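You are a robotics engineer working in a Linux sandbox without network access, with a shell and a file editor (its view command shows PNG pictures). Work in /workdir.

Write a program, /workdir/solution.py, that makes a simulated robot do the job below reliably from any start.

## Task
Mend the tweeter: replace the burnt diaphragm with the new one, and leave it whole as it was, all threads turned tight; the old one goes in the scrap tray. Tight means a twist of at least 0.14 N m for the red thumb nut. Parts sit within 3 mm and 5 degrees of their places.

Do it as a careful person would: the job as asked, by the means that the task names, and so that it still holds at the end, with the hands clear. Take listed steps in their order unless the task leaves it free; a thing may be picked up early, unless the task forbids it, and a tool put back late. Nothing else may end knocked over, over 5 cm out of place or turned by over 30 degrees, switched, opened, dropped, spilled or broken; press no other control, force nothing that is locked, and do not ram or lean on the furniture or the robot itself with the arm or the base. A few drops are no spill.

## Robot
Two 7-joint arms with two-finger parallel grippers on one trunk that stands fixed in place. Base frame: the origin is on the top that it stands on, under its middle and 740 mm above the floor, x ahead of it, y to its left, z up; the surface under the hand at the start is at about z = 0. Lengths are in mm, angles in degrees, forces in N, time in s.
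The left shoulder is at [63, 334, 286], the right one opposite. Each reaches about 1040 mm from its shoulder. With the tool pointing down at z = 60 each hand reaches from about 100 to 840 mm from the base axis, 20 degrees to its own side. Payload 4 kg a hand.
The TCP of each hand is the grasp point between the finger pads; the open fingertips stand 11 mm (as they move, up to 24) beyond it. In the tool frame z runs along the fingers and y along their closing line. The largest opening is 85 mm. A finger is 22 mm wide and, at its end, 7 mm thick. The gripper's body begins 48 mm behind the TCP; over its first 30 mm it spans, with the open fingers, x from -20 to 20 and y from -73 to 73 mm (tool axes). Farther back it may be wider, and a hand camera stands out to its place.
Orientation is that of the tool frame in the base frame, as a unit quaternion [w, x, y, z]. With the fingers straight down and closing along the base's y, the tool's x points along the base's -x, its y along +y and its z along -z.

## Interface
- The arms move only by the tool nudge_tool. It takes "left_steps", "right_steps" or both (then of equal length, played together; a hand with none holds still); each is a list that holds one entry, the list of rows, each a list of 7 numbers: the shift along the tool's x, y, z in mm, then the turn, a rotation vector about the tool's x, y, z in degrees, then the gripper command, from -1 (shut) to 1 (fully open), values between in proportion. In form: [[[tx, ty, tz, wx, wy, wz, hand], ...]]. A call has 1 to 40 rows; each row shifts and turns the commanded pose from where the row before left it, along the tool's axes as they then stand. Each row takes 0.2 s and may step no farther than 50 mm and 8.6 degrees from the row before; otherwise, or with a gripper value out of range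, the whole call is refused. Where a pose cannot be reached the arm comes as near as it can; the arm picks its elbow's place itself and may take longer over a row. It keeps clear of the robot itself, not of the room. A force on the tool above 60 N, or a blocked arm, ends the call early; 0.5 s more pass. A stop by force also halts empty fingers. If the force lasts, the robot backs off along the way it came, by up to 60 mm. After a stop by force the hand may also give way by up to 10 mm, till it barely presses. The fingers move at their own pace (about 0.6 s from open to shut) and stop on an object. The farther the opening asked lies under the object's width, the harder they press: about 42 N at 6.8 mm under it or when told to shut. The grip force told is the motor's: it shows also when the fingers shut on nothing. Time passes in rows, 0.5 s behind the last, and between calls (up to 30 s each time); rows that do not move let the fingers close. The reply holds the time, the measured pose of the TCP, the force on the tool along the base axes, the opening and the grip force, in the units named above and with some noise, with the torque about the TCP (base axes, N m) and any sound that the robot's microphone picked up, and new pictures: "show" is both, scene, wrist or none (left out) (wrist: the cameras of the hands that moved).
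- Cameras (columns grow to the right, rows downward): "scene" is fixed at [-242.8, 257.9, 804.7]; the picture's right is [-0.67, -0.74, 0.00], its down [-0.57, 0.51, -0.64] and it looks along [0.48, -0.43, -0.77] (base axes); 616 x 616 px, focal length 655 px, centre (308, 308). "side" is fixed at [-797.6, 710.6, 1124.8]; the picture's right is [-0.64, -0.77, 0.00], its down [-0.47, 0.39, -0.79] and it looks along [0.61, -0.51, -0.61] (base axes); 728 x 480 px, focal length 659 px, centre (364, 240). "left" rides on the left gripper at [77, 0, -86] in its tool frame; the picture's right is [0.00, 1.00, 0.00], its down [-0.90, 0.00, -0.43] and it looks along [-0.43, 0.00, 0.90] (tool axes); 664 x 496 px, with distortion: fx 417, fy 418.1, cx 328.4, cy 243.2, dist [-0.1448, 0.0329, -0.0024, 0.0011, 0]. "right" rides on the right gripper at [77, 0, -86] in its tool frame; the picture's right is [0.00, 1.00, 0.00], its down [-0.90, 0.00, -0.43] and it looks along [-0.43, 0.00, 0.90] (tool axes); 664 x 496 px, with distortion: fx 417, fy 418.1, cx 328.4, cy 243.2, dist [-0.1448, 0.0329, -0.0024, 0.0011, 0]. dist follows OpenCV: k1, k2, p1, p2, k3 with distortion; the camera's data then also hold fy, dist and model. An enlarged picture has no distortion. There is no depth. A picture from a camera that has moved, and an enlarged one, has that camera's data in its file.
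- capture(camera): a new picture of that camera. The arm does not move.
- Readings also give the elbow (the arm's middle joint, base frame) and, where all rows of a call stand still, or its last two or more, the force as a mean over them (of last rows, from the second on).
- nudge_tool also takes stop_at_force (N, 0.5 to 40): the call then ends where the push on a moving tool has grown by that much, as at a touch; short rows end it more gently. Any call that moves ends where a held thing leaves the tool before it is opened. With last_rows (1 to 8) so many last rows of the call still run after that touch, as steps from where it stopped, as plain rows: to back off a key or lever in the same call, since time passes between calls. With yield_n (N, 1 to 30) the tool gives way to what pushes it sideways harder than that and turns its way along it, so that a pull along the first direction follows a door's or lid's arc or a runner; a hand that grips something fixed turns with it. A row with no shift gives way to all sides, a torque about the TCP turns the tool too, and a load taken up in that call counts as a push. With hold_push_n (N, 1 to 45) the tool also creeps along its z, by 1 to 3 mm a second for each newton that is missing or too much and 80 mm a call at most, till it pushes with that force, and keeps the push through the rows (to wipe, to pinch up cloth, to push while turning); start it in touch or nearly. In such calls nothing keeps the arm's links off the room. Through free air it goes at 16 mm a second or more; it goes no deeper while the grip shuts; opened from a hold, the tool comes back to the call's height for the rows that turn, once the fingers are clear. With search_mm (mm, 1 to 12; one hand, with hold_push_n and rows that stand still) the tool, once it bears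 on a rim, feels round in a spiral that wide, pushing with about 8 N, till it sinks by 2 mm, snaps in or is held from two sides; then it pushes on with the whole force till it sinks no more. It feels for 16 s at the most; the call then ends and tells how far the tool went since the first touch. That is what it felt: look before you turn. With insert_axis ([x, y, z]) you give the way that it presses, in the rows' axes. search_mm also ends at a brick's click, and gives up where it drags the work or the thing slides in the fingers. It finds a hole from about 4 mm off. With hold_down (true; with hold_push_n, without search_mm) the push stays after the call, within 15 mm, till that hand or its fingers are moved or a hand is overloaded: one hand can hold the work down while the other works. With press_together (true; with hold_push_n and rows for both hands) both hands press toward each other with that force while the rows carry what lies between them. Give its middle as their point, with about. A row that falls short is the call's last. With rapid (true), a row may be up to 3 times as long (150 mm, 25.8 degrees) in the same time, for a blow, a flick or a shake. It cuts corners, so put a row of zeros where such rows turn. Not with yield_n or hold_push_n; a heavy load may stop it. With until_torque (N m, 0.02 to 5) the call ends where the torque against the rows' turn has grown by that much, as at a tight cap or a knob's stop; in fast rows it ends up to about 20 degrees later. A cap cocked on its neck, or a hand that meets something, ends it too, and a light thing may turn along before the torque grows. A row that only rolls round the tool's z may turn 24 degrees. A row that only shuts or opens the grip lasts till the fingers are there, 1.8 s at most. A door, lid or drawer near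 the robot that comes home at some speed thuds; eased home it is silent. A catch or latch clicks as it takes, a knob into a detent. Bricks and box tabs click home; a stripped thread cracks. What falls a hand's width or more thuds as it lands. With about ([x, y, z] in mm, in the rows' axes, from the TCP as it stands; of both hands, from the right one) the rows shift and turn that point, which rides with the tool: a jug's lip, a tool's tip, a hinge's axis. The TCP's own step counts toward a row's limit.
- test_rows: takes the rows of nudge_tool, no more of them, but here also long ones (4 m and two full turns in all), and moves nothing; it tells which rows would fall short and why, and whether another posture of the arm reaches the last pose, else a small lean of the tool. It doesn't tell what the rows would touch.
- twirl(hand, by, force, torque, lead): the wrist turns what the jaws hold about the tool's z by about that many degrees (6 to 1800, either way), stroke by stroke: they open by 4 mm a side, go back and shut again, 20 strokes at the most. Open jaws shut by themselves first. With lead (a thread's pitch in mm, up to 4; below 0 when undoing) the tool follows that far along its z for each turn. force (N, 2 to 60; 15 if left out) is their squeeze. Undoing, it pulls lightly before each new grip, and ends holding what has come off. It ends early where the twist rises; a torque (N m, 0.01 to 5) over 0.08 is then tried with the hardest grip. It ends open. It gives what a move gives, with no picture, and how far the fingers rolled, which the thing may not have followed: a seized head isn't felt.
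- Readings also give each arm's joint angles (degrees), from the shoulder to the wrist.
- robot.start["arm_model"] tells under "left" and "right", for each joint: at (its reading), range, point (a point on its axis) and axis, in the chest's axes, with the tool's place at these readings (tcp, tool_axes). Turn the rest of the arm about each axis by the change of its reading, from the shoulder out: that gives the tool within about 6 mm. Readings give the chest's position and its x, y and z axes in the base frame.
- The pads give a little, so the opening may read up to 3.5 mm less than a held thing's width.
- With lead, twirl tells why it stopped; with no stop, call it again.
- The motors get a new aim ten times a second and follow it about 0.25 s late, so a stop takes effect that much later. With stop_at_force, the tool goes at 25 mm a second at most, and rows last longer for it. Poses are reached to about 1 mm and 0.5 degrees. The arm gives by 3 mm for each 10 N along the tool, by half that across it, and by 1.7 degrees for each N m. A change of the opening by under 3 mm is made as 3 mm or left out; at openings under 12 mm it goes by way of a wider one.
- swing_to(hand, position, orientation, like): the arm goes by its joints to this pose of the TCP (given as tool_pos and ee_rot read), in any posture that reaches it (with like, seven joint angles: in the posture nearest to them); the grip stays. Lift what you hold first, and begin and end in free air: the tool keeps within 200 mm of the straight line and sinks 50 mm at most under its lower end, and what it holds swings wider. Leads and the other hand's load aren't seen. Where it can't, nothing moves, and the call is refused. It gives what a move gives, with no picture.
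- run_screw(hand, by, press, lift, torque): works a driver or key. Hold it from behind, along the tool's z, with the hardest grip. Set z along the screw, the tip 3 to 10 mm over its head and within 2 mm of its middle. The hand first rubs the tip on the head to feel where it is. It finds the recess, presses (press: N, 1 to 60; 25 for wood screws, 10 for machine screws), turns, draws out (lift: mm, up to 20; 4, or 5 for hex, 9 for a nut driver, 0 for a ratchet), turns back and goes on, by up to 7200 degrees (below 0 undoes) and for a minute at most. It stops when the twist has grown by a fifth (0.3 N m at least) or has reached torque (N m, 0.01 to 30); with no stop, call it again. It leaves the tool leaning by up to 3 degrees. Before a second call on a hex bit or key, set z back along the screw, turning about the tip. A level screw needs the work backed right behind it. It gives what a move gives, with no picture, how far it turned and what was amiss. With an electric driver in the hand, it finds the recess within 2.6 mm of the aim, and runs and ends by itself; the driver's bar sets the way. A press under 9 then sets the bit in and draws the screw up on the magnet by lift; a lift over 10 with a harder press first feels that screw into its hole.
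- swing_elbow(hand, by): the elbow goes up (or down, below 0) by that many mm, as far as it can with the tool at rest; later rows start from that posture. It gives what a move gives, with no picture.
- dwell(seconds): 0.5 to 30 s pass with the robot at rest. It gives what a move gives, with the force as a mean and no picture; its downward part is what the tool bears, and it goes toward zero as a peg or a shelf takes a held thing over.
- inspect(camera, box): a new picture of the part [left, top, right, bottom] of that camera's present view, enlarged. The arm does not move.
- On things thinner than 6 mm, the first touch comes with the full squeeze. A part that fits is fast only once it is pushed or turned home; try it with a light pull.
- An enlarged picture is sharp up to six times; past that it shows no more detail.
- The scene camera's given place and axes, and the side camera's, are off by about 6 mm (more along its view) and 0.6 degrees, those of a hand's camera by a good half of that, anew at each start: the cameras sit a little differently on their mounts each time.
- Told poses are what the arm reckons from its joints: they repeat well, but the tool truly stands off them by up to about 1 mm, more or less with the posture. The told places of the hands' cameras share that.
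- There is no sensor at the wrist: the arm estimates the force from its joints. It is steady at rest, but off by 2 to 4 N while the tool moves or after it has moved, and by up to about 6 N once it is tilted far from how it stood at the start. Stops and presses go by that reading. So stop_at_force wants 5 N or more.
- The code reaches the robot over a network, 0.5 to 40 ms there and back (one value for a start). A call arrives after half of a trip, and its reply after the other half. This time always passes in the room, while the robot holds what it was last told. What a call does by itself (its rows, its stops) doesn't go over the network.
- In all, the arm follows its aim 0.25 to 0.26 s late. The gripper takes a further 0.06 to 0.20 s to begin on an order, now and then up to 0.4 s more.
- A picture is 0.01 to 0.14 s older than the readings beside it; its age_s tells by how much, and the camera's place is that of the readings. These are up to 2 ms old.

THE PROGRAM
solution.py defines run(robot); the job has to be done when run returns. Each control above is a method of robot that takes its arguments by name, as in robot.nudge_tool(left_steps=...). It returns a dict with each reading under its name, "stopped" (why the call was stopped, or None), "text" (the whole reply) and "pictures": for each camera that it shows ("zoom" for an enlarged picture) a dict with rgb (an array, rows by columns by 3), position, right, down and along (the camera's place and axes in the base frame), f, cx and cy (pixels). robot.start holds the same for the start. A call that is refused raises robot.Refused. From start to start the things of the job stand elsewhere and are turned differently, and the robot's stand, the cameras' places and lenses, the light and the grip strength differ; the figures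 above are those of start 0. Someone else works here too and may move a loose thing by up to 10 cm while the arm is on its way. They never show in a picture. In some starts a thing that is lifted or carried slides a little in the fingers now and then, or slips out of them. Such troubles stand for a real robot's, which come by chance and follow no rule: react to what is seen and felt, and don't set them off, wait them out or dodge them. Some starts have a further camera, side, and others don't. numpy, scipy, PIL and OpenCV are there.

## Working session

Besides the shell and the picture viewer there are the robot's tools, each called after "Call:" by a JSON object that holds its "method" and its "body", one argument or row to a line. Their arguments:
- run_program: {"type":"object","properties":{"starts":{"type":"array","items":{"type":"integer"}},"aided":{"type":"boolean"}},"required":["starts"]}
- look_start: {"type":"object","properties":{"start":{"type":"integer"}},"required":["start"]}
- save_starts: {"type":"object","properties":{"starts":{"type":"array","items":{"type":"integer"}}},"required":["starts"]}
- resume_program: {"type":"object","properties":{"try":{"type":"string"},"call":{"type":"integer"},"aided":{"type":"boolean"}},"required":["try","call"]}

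Start 0 reads:
time: 0.0
left_tool_pos: [459.5, 11.8, 379.2]
left_ee_rot: [0.0, 0.0, 1.0, 0.0]
left_wrist_force: [0.0, 0.0, 0.0]
left_wrist_torque: [0.0, 0.0, 0.0]
left_finger_gap: 85.1
left_grip_force: 0.0
left_joint angles: [33.4, 28.6, -9.9, 55.8, 4.8, 95.9, 138.4]
left_elbow: [230.0, 224.1, 656.0]
right_tool_pos: [431.9, -329.9, 286.9]
right_ee_rot: [0.0, 0.0, 1.0, 0.0]
right_wrist_force: [0.0, 0.0, 0.0]
right_wrist_torque: [0.0, 0.0, 0.0]
right_finger_gap: 85.1
right_grip_force: 0.0
right_joint angles: [121.6, -40.0, 83.1, 100.5, 39.7, 86.4, 136.3]
right_elbow: [208.1, -550.1, 612.0]
chest position: [-0.1, 0.1, 285.7]
chest axes: [[1.0, 0.0004, 0.0], [-0.0004, 1.0, 0.0], [0.0, 0.0, 1.0]]
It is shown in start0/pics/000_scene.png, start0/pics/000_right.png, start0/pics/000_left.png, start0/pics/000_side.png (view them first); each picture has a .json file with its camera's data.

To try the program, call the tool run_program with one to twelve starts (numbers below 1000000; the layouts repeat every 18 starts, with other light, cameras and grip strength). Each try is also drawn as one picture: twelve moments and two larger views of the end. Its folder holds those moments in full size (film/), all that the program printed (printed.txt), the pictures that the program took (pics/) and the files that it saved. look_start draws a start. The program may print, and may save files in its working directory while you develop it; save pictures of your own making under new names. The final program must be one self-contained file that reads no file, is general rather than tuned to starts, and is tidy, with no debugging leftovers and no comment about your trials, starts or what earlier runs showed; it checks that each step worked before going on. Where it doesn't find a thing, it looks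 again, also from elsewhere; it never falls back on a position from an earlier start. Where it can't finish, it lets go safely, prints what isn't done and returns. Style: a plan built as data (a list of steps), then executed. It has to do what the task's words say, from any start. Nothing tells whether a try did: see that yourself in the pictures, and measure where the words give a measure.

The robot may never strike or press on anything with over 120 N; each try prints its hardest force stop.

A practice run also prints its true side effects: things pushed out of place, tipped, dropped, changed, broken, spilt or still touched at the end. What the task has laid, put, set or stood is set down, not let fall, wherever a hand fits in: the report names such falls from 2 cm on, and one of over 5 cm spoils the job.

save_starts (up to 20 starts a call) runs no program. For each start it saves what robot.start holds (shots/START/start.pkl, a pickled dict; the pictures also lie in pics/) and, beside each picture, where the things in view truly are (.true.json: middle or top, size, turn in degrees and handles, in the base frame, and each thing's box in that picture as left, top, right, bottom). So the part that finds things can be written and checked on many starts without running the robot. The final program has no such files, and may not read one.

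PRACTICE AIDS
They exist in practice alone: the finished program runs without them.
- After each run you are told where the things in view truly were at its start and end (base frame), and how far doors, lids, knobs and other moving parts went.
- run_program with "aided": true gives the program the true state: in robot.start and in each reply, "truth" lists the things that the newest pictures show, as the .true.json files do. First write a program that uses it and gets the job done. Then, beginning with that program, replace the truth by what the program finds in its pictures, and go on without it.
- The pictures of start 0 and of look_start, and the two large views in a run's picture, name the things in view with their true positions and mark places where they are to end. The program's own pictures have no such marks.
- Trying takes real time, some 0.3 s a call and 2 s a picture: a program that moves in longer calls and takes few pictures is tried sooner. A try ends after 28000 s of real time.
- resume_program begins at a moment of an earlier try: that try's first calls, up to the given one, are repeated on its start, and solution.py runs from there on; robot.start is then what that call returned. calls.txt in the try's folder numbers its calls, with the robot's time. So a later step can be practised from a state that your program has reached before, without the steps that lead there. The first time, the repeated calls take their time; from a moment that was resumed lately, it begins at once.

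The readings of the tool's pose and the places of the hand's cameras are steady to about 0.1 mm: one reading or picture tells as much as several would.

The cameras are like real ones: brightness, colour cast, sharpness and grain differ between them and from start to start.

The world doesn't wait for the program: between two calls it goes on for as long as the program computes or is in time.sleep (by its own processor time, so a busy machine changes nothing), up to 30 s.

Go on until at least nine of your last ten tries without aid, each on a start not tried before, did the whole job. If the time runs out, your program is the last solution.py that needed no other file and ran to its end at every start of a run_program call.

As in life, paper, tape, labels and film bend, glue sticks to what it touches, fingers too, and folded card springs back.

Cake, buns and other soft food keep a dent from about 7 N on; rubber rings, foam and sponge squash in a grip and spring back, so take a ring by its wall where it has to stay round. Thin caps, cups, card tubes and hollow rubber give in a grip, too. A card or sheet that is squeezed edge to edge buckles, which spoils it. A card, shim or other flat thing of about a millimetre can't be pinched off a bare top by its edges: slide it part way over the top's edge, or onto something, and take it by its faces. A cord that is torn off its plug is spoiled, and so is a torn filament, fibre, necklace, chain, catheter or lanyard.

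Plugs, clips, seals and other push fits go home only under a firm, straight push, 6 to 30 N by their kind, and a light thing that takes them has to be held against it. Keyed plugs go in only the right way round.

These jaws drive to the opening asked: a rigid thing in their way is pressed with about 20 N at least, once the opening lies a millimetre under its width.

```bash
cd /workdir; ls -laR . | head -50; for f in start0/pics/*.json; do echo $f; cat $f; echo; done; nproc; python3 -V
```

```text
.:
total 16
drwxr-xr-x  4 agent agent 4096 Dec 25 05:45 .
drwxr-xr-x 22 root  root  4096 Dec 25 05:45 ..
drwxr-xr-x  2 agent agent 4096 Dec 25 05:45 pics
drwxr-xr-x  3 agent agent 4096 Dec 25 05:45 start0

./pics:
total 8
drwxr-xr-x 2 agent agent 4096 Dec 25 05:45 .
drwxr-xr-x 4 agent agent 4096 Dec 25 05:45 ..

./start0:
total 12
drwxr-xr-x 3 agent agent 4096 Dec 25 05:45 .
drwxr-xr-x 4 agent agent 4096 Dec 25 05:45 ..
drwxr-xr-x 2 agent agent 4096 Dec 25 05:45 pics

./start0/pics:
total 2012
drwxr-xr-x 2 agent agent   4096 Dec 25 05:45 .
drwxr-xr-x 3 agent agent   4096 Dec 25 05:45 ..
-rw-r--r-- 1 agent agent    270 Jan  1  1970 000_left.json
-rw-r--r-- 1 agent agent 417198 Jan  1  1970 000_left.png
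-rw-r--r-- 1 agent agent    271 Jan  1  1970 000_right.json
-rw-r--r-- 1 agent agent 382848 Jan  1  1970 000_right.png
-rw-r--r-- 1 agent agent    196 Jan  1  1970 000_scene.json
-rw-r--r-- 1 agent agent 625686 Jan  1  1970 000_scene.png
-rw-r--r-- 1 agent agent    197 Jan  1  1970 000_side.json
-rw-r--r-- 1 agent agent 603690 Jan  1  1970 000_side.png
start0/pics/000_left.json
{"position": [383.3, 11.6, 465.3], "right": [0.0008, 1.0, 0.0008], "down": [0.9026, -0.0012, 0.4307], "along": [0.4307, 0.0004, -0.9026], "f": 417.0, "cx": 328.4, "cy": 243.2, "fy": 418.1, "dist": [-0.1448, 0.0329, -0.0024, 0.0011, 0], "model": "radial", "age_s": 0.033}
start0/pics/000_right.json
{"position": [356.1, -329.9, 373.7], "right": [0.0013, 1.0, -0.0], "down": [0.9029, -0.0012, 0.4298], "along": [0.4298, -0.0005, -0.9029], "f": 417.0, "cx": 328.4, "cy": 243.2, "fy": 418.1, "dist": [-0.1448, 0.0329, -0.0024, 0.0011, 0], "model": "radial", "age_s": 0.019}
start0/pics/000_scene.json
{"position": [-242.8, 257.9, 804.7], "right": [-0.6728, -0.7398, 0.0], "down": [-0.5662, 0.5149, -0.6437], "along": [0.4762, -0.4331, -0.7653], "f": 654.7, "cx": 308.0, "cy": 308.0, "age_s": 0.05}
start0/pics/000_side.json
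{"position": [-797.6, 710.6, 1124.8], "right": [-0.6406, -0.7678, 0.0], "down": [-0.4688, 0.3911, -0.792], "along": [0.6081, -0.5074, -0.6105], "f": 659.4, "cx": 364.0, "cy": 240.0, "age_s": 0.034}
2
Python 3.13.15
```

View /workdir/start0/pics/000_scene.png

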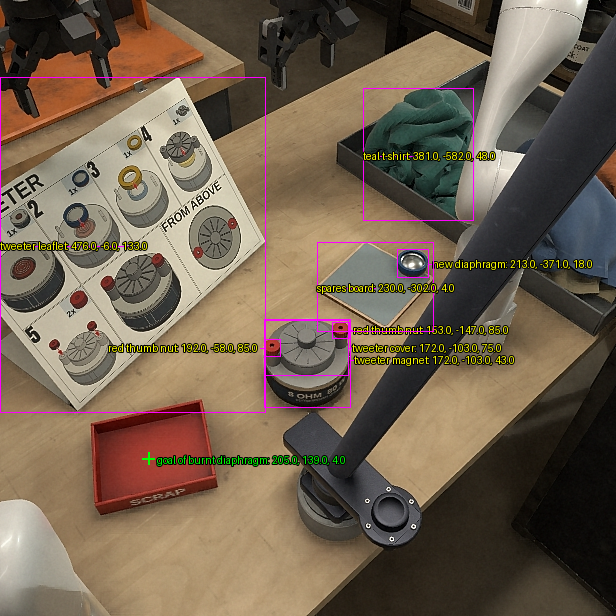

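View /workdir/start0/pics/000_right.png

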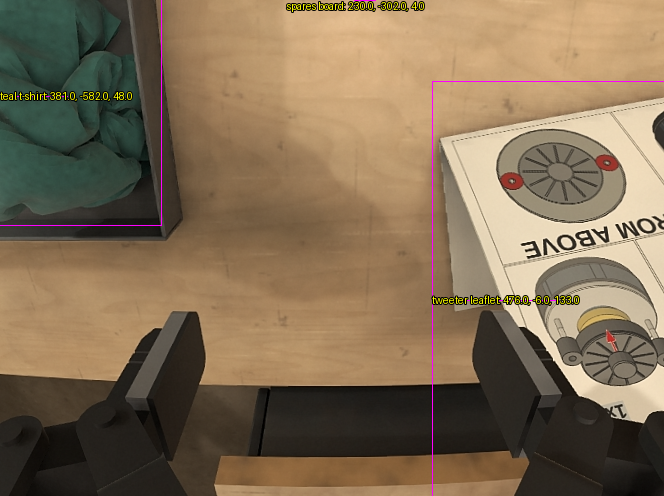

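View /workdir/start0/pics/000_left.png

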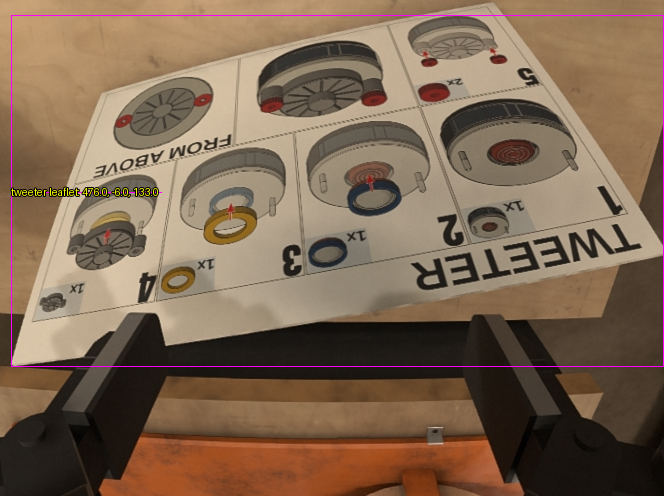

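View /workdir/start0/pics/000_side.png

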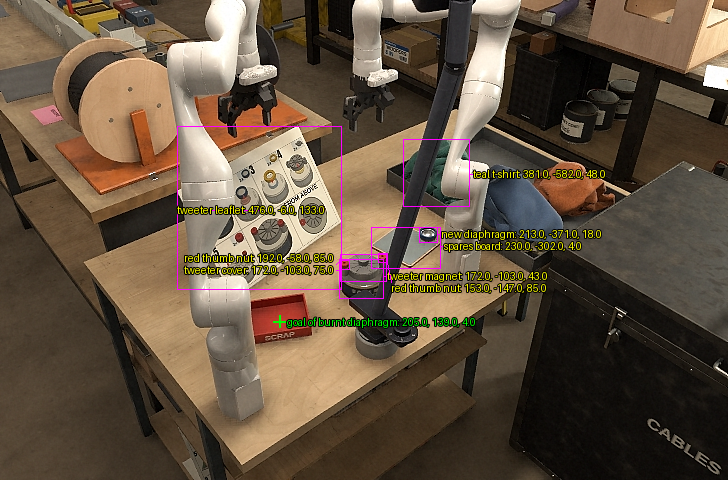

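Call:
{"method": "save_starts", "body": {
  "starts": [0,1,2,3,4,5,6,7,8,9,10,11,12,13,14,15,16,17]
}}

```text
shots/0: start.pkl, pics/000_scene.true.json, pics/000_right.true.json, pics/000_left.true.json, pics/000_side.true.json
shots/1: start.pkl, pics/000_scene.true.json, pics/000_right.true.json, pics/000_left.true.json, pics/000_side.true.json
shots/2: start.pkl, pics/000_scene.true.json, pics/000_right.true.json, pics/000_left.true.json, pics/000_side.true.json
shots/3: start.pkl, pics/000_scene.true.json, pics/000_right.true.json, pics/000_left.true.json, pics/000_side.true.json
shots/4: start.pkl, pics/000_scene.true.json, pics/000_right.true.json, pics/000_left.true.json, pics/000_side.true.json
shots/5: start.pkl, pics/000_scene.true.json, pics/000_right.true.json, pics/000_left.true.json, pics/000_side.true.json
shots/6: start.pkl, pics/000_scene.true.json, pics/000_right.true.json, pics/000_left.true.json, pics/000_side.true.json
shots/7: start.pkl, pics/000_scene.true.json, pics/000_right.true.json, pics/000_left.true.json, pics/000_side.true.json
shots/8: start.pkl, pics/000_scene.true.json, pics/000_right.true.json, pics/000_left.true.json, pics/000_side.true.json
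shots/9: start.pkl, pics/000_scene.true.json, pics/000_right.true.json, pics/000_left.true.json, pics/000_side.true.json
shots/10: start.pkl, pics/000_scene.true.json, pics/000_right.true.json, pics/000_left.true.json, pics/000_side.true.json
shots/11: start.pkl, pics/000_scene.true.json, pics/000_right.true.json, pics/000_left.true.json, pics/000_side.true.json
shots/12: start.pkl, pics/000_scene.true.json, pics/000_right.true.json, pics/000_left.true.json, pics/000_side.true.json
shots/13: start.pkl, pics/000_scene.true.json, pics/000_right.true.json, pics/000_left.true.json, pics/000_side.true.json
shots/14: start.pkl, pics/000_scene.true.json, pics/000_right.true.json, pics/000_left.true.json, pics/000_side.true.json
shots/15: start.pkl, pics/000_scene.true.json, pics/000_right.true.json, pics/000_left.true.json, pics/000_side.true.json
shots/16: start.pkl, pics/000_scene.true.json, pics/000_right.true.json, pics/000_left.true.json, pics/000_side.true.json
shots/17: start.pkl, pics/000_scene.true.json, pics/000_right.true.json, pics/000_left.true.json, pics/000_side.true.json
```

```bash
cd /workdir; ls shots/0 shots/0/pics; cat shots/0/pics/000_scene.true.json; python3 -c "
import pickle
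d=pickle.load(open('shots/0/start.pkl','rb'))
for k,v in d.items():
    if k=='pictures':
        for c,p in v.items(): print(c,{a:(b if a!='rgb' else b.shape) for a,b in p.items()})
    else: print(k,repr(v))
"; pip list 2>/dev/null
```

```text
shots/0:
pics
start.pkl

shots/0/pics:
000_left.json
000_left.png
000_left.true.json
000_right.json
000_right.png
000_right.true.json
000_scene.json
000_scene.png
000_scene.true.json
000_side.json
000_side.png
000_side.true.json
{"time_s": 0.0, "things": [{"name": "tweeter magnet", "centre": [172.0, -103.0, 43.0], "size": [122.0, 122.0, 86.0], "yaw": -114.0, "tilt": 0, "foot_top_z": [0.0, 86.0], "box": [264, 319, 350, 407]}, {"name": "new diaphragm", "centre": [213.0, -371.0, 18.0], "size": [50.0, 50.0, 19.0], "yaw": -137.0, "tilt": 0, "foot_top_z": [8.0, 27.0], "box": [397, 249, 428, 277]}, {"name": "tweeter cover", "centre": [172.0, -103.0, 75.0], "size": [119.0, 80.0, 38.0], "yaw": -114.0, "tilt": 0, "foot_top_z": [56.0, 94.0], "box": [265, 320, 348, 375]}, {"name": "red thumb nut", "centre": [153.0, -147.0, 85.0], "size": [22.0, 22.0, 13.0], "yaw": -114.0, "tilt": 0, "foot_top_z": [78.0, 91.0], "box": [332, 322, 349, 338]}, {"name": "red thumb nut", "centre": [192.0, -58.0, 85.0], "size": [22.0, 22.0, 13.0], "yaw": -114.0, "tilt": 0, "foot_top_z": [78.0, 91.0], "box": [264, 339, 280, 356]}, {"name": "scrap tray", "top": [205.0, 139.0, 4.0], "size": [140.0, 110.0], "yaw": -117.0}, {"name": "tweeter leaflet", "centre": [476.0, -6.0, 133.0], "size": [420.0, 193.0, 265.0], "yaw": -78.0, "tilt": 0, "foot_top_z": [0.0, 265.0], "box": [0, 77, 265, 412]}, {"name": "spares board", "centre": [230.0, -302.0, 4.0], "size": [140.0, 140.0, 8.0], "yaw": -80.0, "tilt": 0, "foot_top_z": [0.0, 8.0], "box": [317, 242, 433, 331]}, {"name": "teal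 t-shirt", "centre": [381.0, -582.0, 48.0], "corners": [[233.0, -517.0, 11.0], [280.0, -666.0, 6.0], [456.0, -645.0, 65.0], [452.0, -491.0, 7.0]], "top_z": 148.0, "own_corners": [[373.0, -488.0, 7.0], [400.0, -592.0, 6.0], [252.0, -501.0, 16.0], [440.0, -513.0, 5.0]], "lies_open": 0.12, "neck": [349.0, -692.0, 9.0], "box": [363, 88, 473, 220]}]}stopped None
text 'time: 0.0\nleft_tool_pos: [459.5, 11.8, 379.2]\nleft_ee_rot: [0.0, 0.0, 1.0, 0.0]\nleft_wrist_force: [0.0, 0.0, 0.0]\nleft_wrist_torque: [0.0, 0.0, 0.0]\nleft_finger_gap: 85.1\nleft_grip_force: 0.0\nleft_joint angles: [33.4, 28.6, -9.9, 55.8, 4.8, 95.9, 138.4]\nleft_elbow: [230.0, 224.1, 656.0]\nright_tool_pos: [431.9, -329.9, 286.9]\nright_ee_rot: [0.0, 0.0, 1.0, 0.0]\nright_wrist_force: [0.0, 0.0, 0.0]\nright_wrist_torque: [0.0, 0.0, 0.0]\nright_finger_gap: 85.1\nright_grip_force: 0.0\nright_joint angles: [121.6, -40.0, 83.1, 100.5, 39.7, 86.4, 136.3]\nright_elbow: [208.1, -550.1, 612.0]\nchest position: [-0.1, 0.1, 285.7]\nchest axes: [[1.0, 0.0004, 0.0], [-0.0004, 1.0, 0.0], [0.0, 0.0, 1.0]]'
time 0.0
left_tool_pos [459.5, 11.8, 379.2]
left_ee_rot [0.0, 0.0, 1.0, 0.0]
left_wrist_force [0.0, 0.0, 0.0]
left_wrist_torque [0.0, 0.0, 0.0]
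left_finger_gap 85.1
left_grip_force 0.0
left_joint angles [33.4, 28.6, -9.9, 55.8, 4.8, 95.9, 138.4]
left_elbow [230.0, 224.1, 656.0]
right_tool_pos [431.9, -329.9, 286.9]
right_ee_rot [0.0, 0.0, 1.0, 0.0]
right_wrist_force [0.0, 0.0, 0.0]
right_wrist_torque [0.0, 0.0, 0.0]
right_finger_gap 85.1
right_grip_force 0.0
right_joint angles [121.6, -40.0, 83.1, 100.5, 39.7, 86.4, 136.3]
right_elbow [208.1, -550.1, 612.0]
chest position [-0.1, 0.1, 285.7]
chest axes [[1.0, 0.0004, 0.0], [-0.0004, 1.0, 0.0], [0.0, 0.0, 1.0]]
scene {'position': array([-242.8,  257.9,  804.7]), 'right': array([-0.6728, -0.7398,  0.    ]), 'down': array([-0.5662,  0.5149, -0.6437]), 'along': array([ 0.4762, -0.4331, -0.7653]), 'f': 654.7, 'cx': 308.0, 'cy': 308.0, 'age_s': 0.05, 'rgb': (616, 616, 3)}
right {'position': array([ 356.1, -329.9,  373.7]), 'right': array([ 0.0013,  1.    , -0.    ]), 'down': array([ 0.9029, -0.0012,  0.4298]), 'along': array([ 4.298e-01, -5.000e-04, -9.029e-01]), 'f': 417.0, 'cx': 328.4, 'cy': 243.2, 'fy': 418.1, 'dist': array([-0.1448,  0.0329, -0.0024,  0.0011,  0.    ]), 'model': 'radial', 'age_s': 0.019, 'rgb': (496, 664, 3)}
left {'position': array([383.3,  11.6, 465.3]), 'right': array([8.e-04, 1.e+00, 8.e-04]), 'down': array([ 0.9026, -0.0012,  0.4307]), 'along': array([ 4.307e-01,  4.000e-04, -9.026e-01]), 'f': 417.0, 'cx': 328.4, 'cy': 243.2, 'fy': 418.1, 'dist': array([-0.1448,  0.0329, -0.0024,  0.0011,  0.    ]), 'model': 'radial', 'age_s': 0.033, 'rgb': (496, 664, 3)}
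side {'position': array([-797.6,  710.6, 1124.8]), 'right': array([-0.6406, -0.7678,  0.    ]), 'down': array([-0.4688,  0.3911, -0.792 ]), 'along': array([ 0.6081, -0.5074, -0.6105]), 'f': 659.4, 'cx': 364.0, 'cy': 240.0, 'age_s': 0.034, 'rgb': (480, 728, 3)}
arm_model {'left': {'at': [33.4, 28.57, -9.91, 55.84, 4.77, 95.92, 138.41], 'range': [[-175.0, 175.0], [-126.0, 126.0], [-175.0, 175.0], [2.0, 145.0], [-175.0, 175.0], [-117.0, 117.0], [-175.0, 175.0]], 'point': [[60.0, 330.0, -128.3], [63.0, 334.5, 0.0], [150.5, 284.4, 184.8], [230.2, 224.3, 370.1], [380.9, 81.9, 392.1], [459.5, 11.7, 403.1], [459.5, 11.6, 235.6]], 'axis': [[0.0, 0.0, -1.0], [0.5505, 0.8348, 0.0], [0.3993, -0.2633, 0.8782], [0.6685, 0.7391, -0.0824], [0.7434, -0.6608, 0.1032], [0.6644, 0.7474, 0.0003], [0.0003, 0.0001, -1.0]], 'slides': [False, False, False, False, False, False, False], 'tcp': [459.5, 11.6, 93.6], 'tool_axes': [[-1.0, 0.0007, -0.0003], [0.0007, 1.0, 0.0001], [0.0003, 0.0001, -1.0]]}, 'right': {'at': [121.57, -39.95, 83.08, 100.54, 39.71, 86.36, 136.33], 'range': [[-175.0, 175.0], [-126.0, 126.0], [-175.0, 175.0], [2.0, 145.0], [-175.0, 175.0], [-117.0, 117.0], [-175.0, 175.0]], 'point': [[60.0, -330.0, -128.3], [64.6, -327.2, 0.0], [140.7, -439.0, 161.3], [208.3, -550.3, 326.7], [355.7, -403.1, 317.3], [432.1, -330.1, 310.6], [431.9, -330.1, 143.1]], 'axis': [[0.0, 0.0, 1.0], [-0.852, -0.5235, 0.0], [-0.3361, 0.5471, -0.7666], [-0.501, 0.5853, 0.6375], [-0.7226, -0.6883, 0.0641], [-0.6897, 0.7241, -0.0002], [0.0003, 0.0006, 1.0]], 'slides': [False, False, False, False, False, False, False], 'tcp': [431.9, -330.1, 1.1], 'tool_axes': [[-1.0, 0.0011, 0.0003], [0.0011, 1.0, -0.0006], [-0.0003, -0.0006, -1.0]]}}
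```

```bash
cd /workdir; mkdir -p w; python3 -c "
import pickle,numpy as np,cv2
ims=[]
for s in range(18):
    d=pickle.load(open(f'shots/{s}/start.pkl','rb'))
    im=d['pictures']['scene']['rgb'][:,:,::-1].copy()
    cv2.putText(im,str(s),(10,30),0,1,(0,255,255),2)
    print(s,im.shape,list(d['pictures']),d['pictures']['scene']['position'],d['pictures']['scene']['f'],d['left_tool_pos'],d['right_tool_pos'],d['chest position'])
    ims.append(cv2.resize(im,(616,616)))
for k in range(3):
    cv2.imwrite(f'w/m{k}.png',np.vstack([np.hstack(ims[6*k:6*k+3]),np.hstack(ims[6*k+3:6*k+6])]))
"
```

```text
0 (616, 616, 3) ['scene', 'right', 'left', 'side'] [-242.8  257.9  804.7] 654.7 [459.5, 11.8, 379.2] [431.9, -329.9, 286.9] [-0.1, 0.1, 285.7]
1 (616, 616, 3) ['scene', 'right', 'left', 'side'] [ 987.8 -381.3  633.3] 632.1 [459.6, -4.0, 363.3] [408.6, -440.4, 286.1] [0.0, -0.0, 285.7]
2 (616, 616, 3) ['scene', 'right', 'left', 'side'] [ 806.5 -641.1  659.1] 637.1 [457.8, 42.7, 379.9] [465.2, -281.0, 331.7] [-0.1, -0.1, 285.7]
3 (616, 616, 3) ['scene', 'right', 'left', 'side'] [1067.3 -647.7  941.6] 846.2 [543.4, 13.1, 307.9] [458.3, -429.1, 317.5] [0.1, 0.2, 285.7]
4 (616, 616, 3) ['scene', 'right', 'left', 'side'] [-100.6  339.4  862.7] 655.3 [457.7, 47.2, 369.8] [471.8, -418.5, 312.8] [0.3, -0.0, 285.6]
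5 (616, 616, 3) ['scene', 'right', 'left', 'side'] [-200.4 -247.1  758.4] 661.8 [446.6, 109.6, 275.7] [499.2, -335.1, 274.7] [0.1, -0.0, 285.8]
6 (616, 616, 3) ['scene', 'right', 'left', 'side'] [-71.9 386.6 831.7] 616.1 [436.0, 145.7, 301.0] [458.7, -291.4, 270.5] [-0.1, -0.0, 285.9]
7 (616, 616, 3) ['scene', 'right', 'left', 'side'] [ 279.3 -682.6  849.3] 685.8 [541.6, -38.0, 282.7] [436.2, -450.0, 355.0] [0.0, -0.1, 286.0]
8 (616, 616, 3) ['scene', 'right', 'left', 'side'] [-184.4  317.6  792.9] 555.1 [535.4, 90.7, 313.7] [406.7, -360.9, 328.2] [0.0, -0.1, 285.9]
9 (616, 616, 3) ['scene', 'right', 'left', 'side'] [-45.7 511.  841.5] 567.6 [494.7, 298.5, 299.0] [424.4, -177.2, 303.9] [-0.1, 0.0, 285.8]
10 (616, 616, 3) ['scene', 'right', 'left', 'side'] [ 52.8 354.5 849.3] 626.6 [537.8, 79.5, 317.4] [457.1, -356.2, 300.1] [-0.0, -0.1, 285.8]
11 (616, 616, 3) ['scene', 'right', 'left', 'side'] [1000.8 -896.3  716.4] 846.2 [452.2, 82.4, 284.7] [369.7, -274.1, 346.0] [-0.1, 0.1, 285.8]
12 (616, 616, 3) ['scene', 'right', 'left', 'side'] [-199.4  276.9  851.9] 718.4 [459.6, 14.9, 373.7] [450.8, -435.5, 272.9] [0.2, 0.0, 285.8]
13 (616, 616, 3) ['scene', 'right', 'left', 'side'] [1230.6 -387.6 1005.5] 846.2 [441.0, 130.7, 340.1] [460.0, -289.6, 314.2] [0.1, -0.0, 285.7]
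14 (616, 616, 3) ['scene', 'right', 'left', 'side'] [-354.9  395.2  674. ] 596.0 [491.4, 232.0, 316.4] [436.4, -143.7, 321.7] [-0.0, -0.1, 285.8]
15 (616, 616, 3) ['scene', 'right', 'left', 'side'] [-281.2 -299.3  627.6] 668.9 [367.5, 78.2, 373.7] [469.5, -273.8, 351.1] [0.1, -0.1, 286.0]
16 (616, 616, 3) ['scene', 'right', 'left', 'side'] [ 154.6 -731.7  651.5] 579.1 [428.2, 167.5, 368.0] [428.4, -168.0, 296.6] [-0.1, -0.0, 285.8]
17 (616, 616, 3) ['scene', 'right', 'left', 'side'] [ 975.9 -492.4  750.8] 579.0 [454.9, -69.2, 380.2] [378.6, -474.8, 336.3] [0.0, -0.1, 285.8]
```

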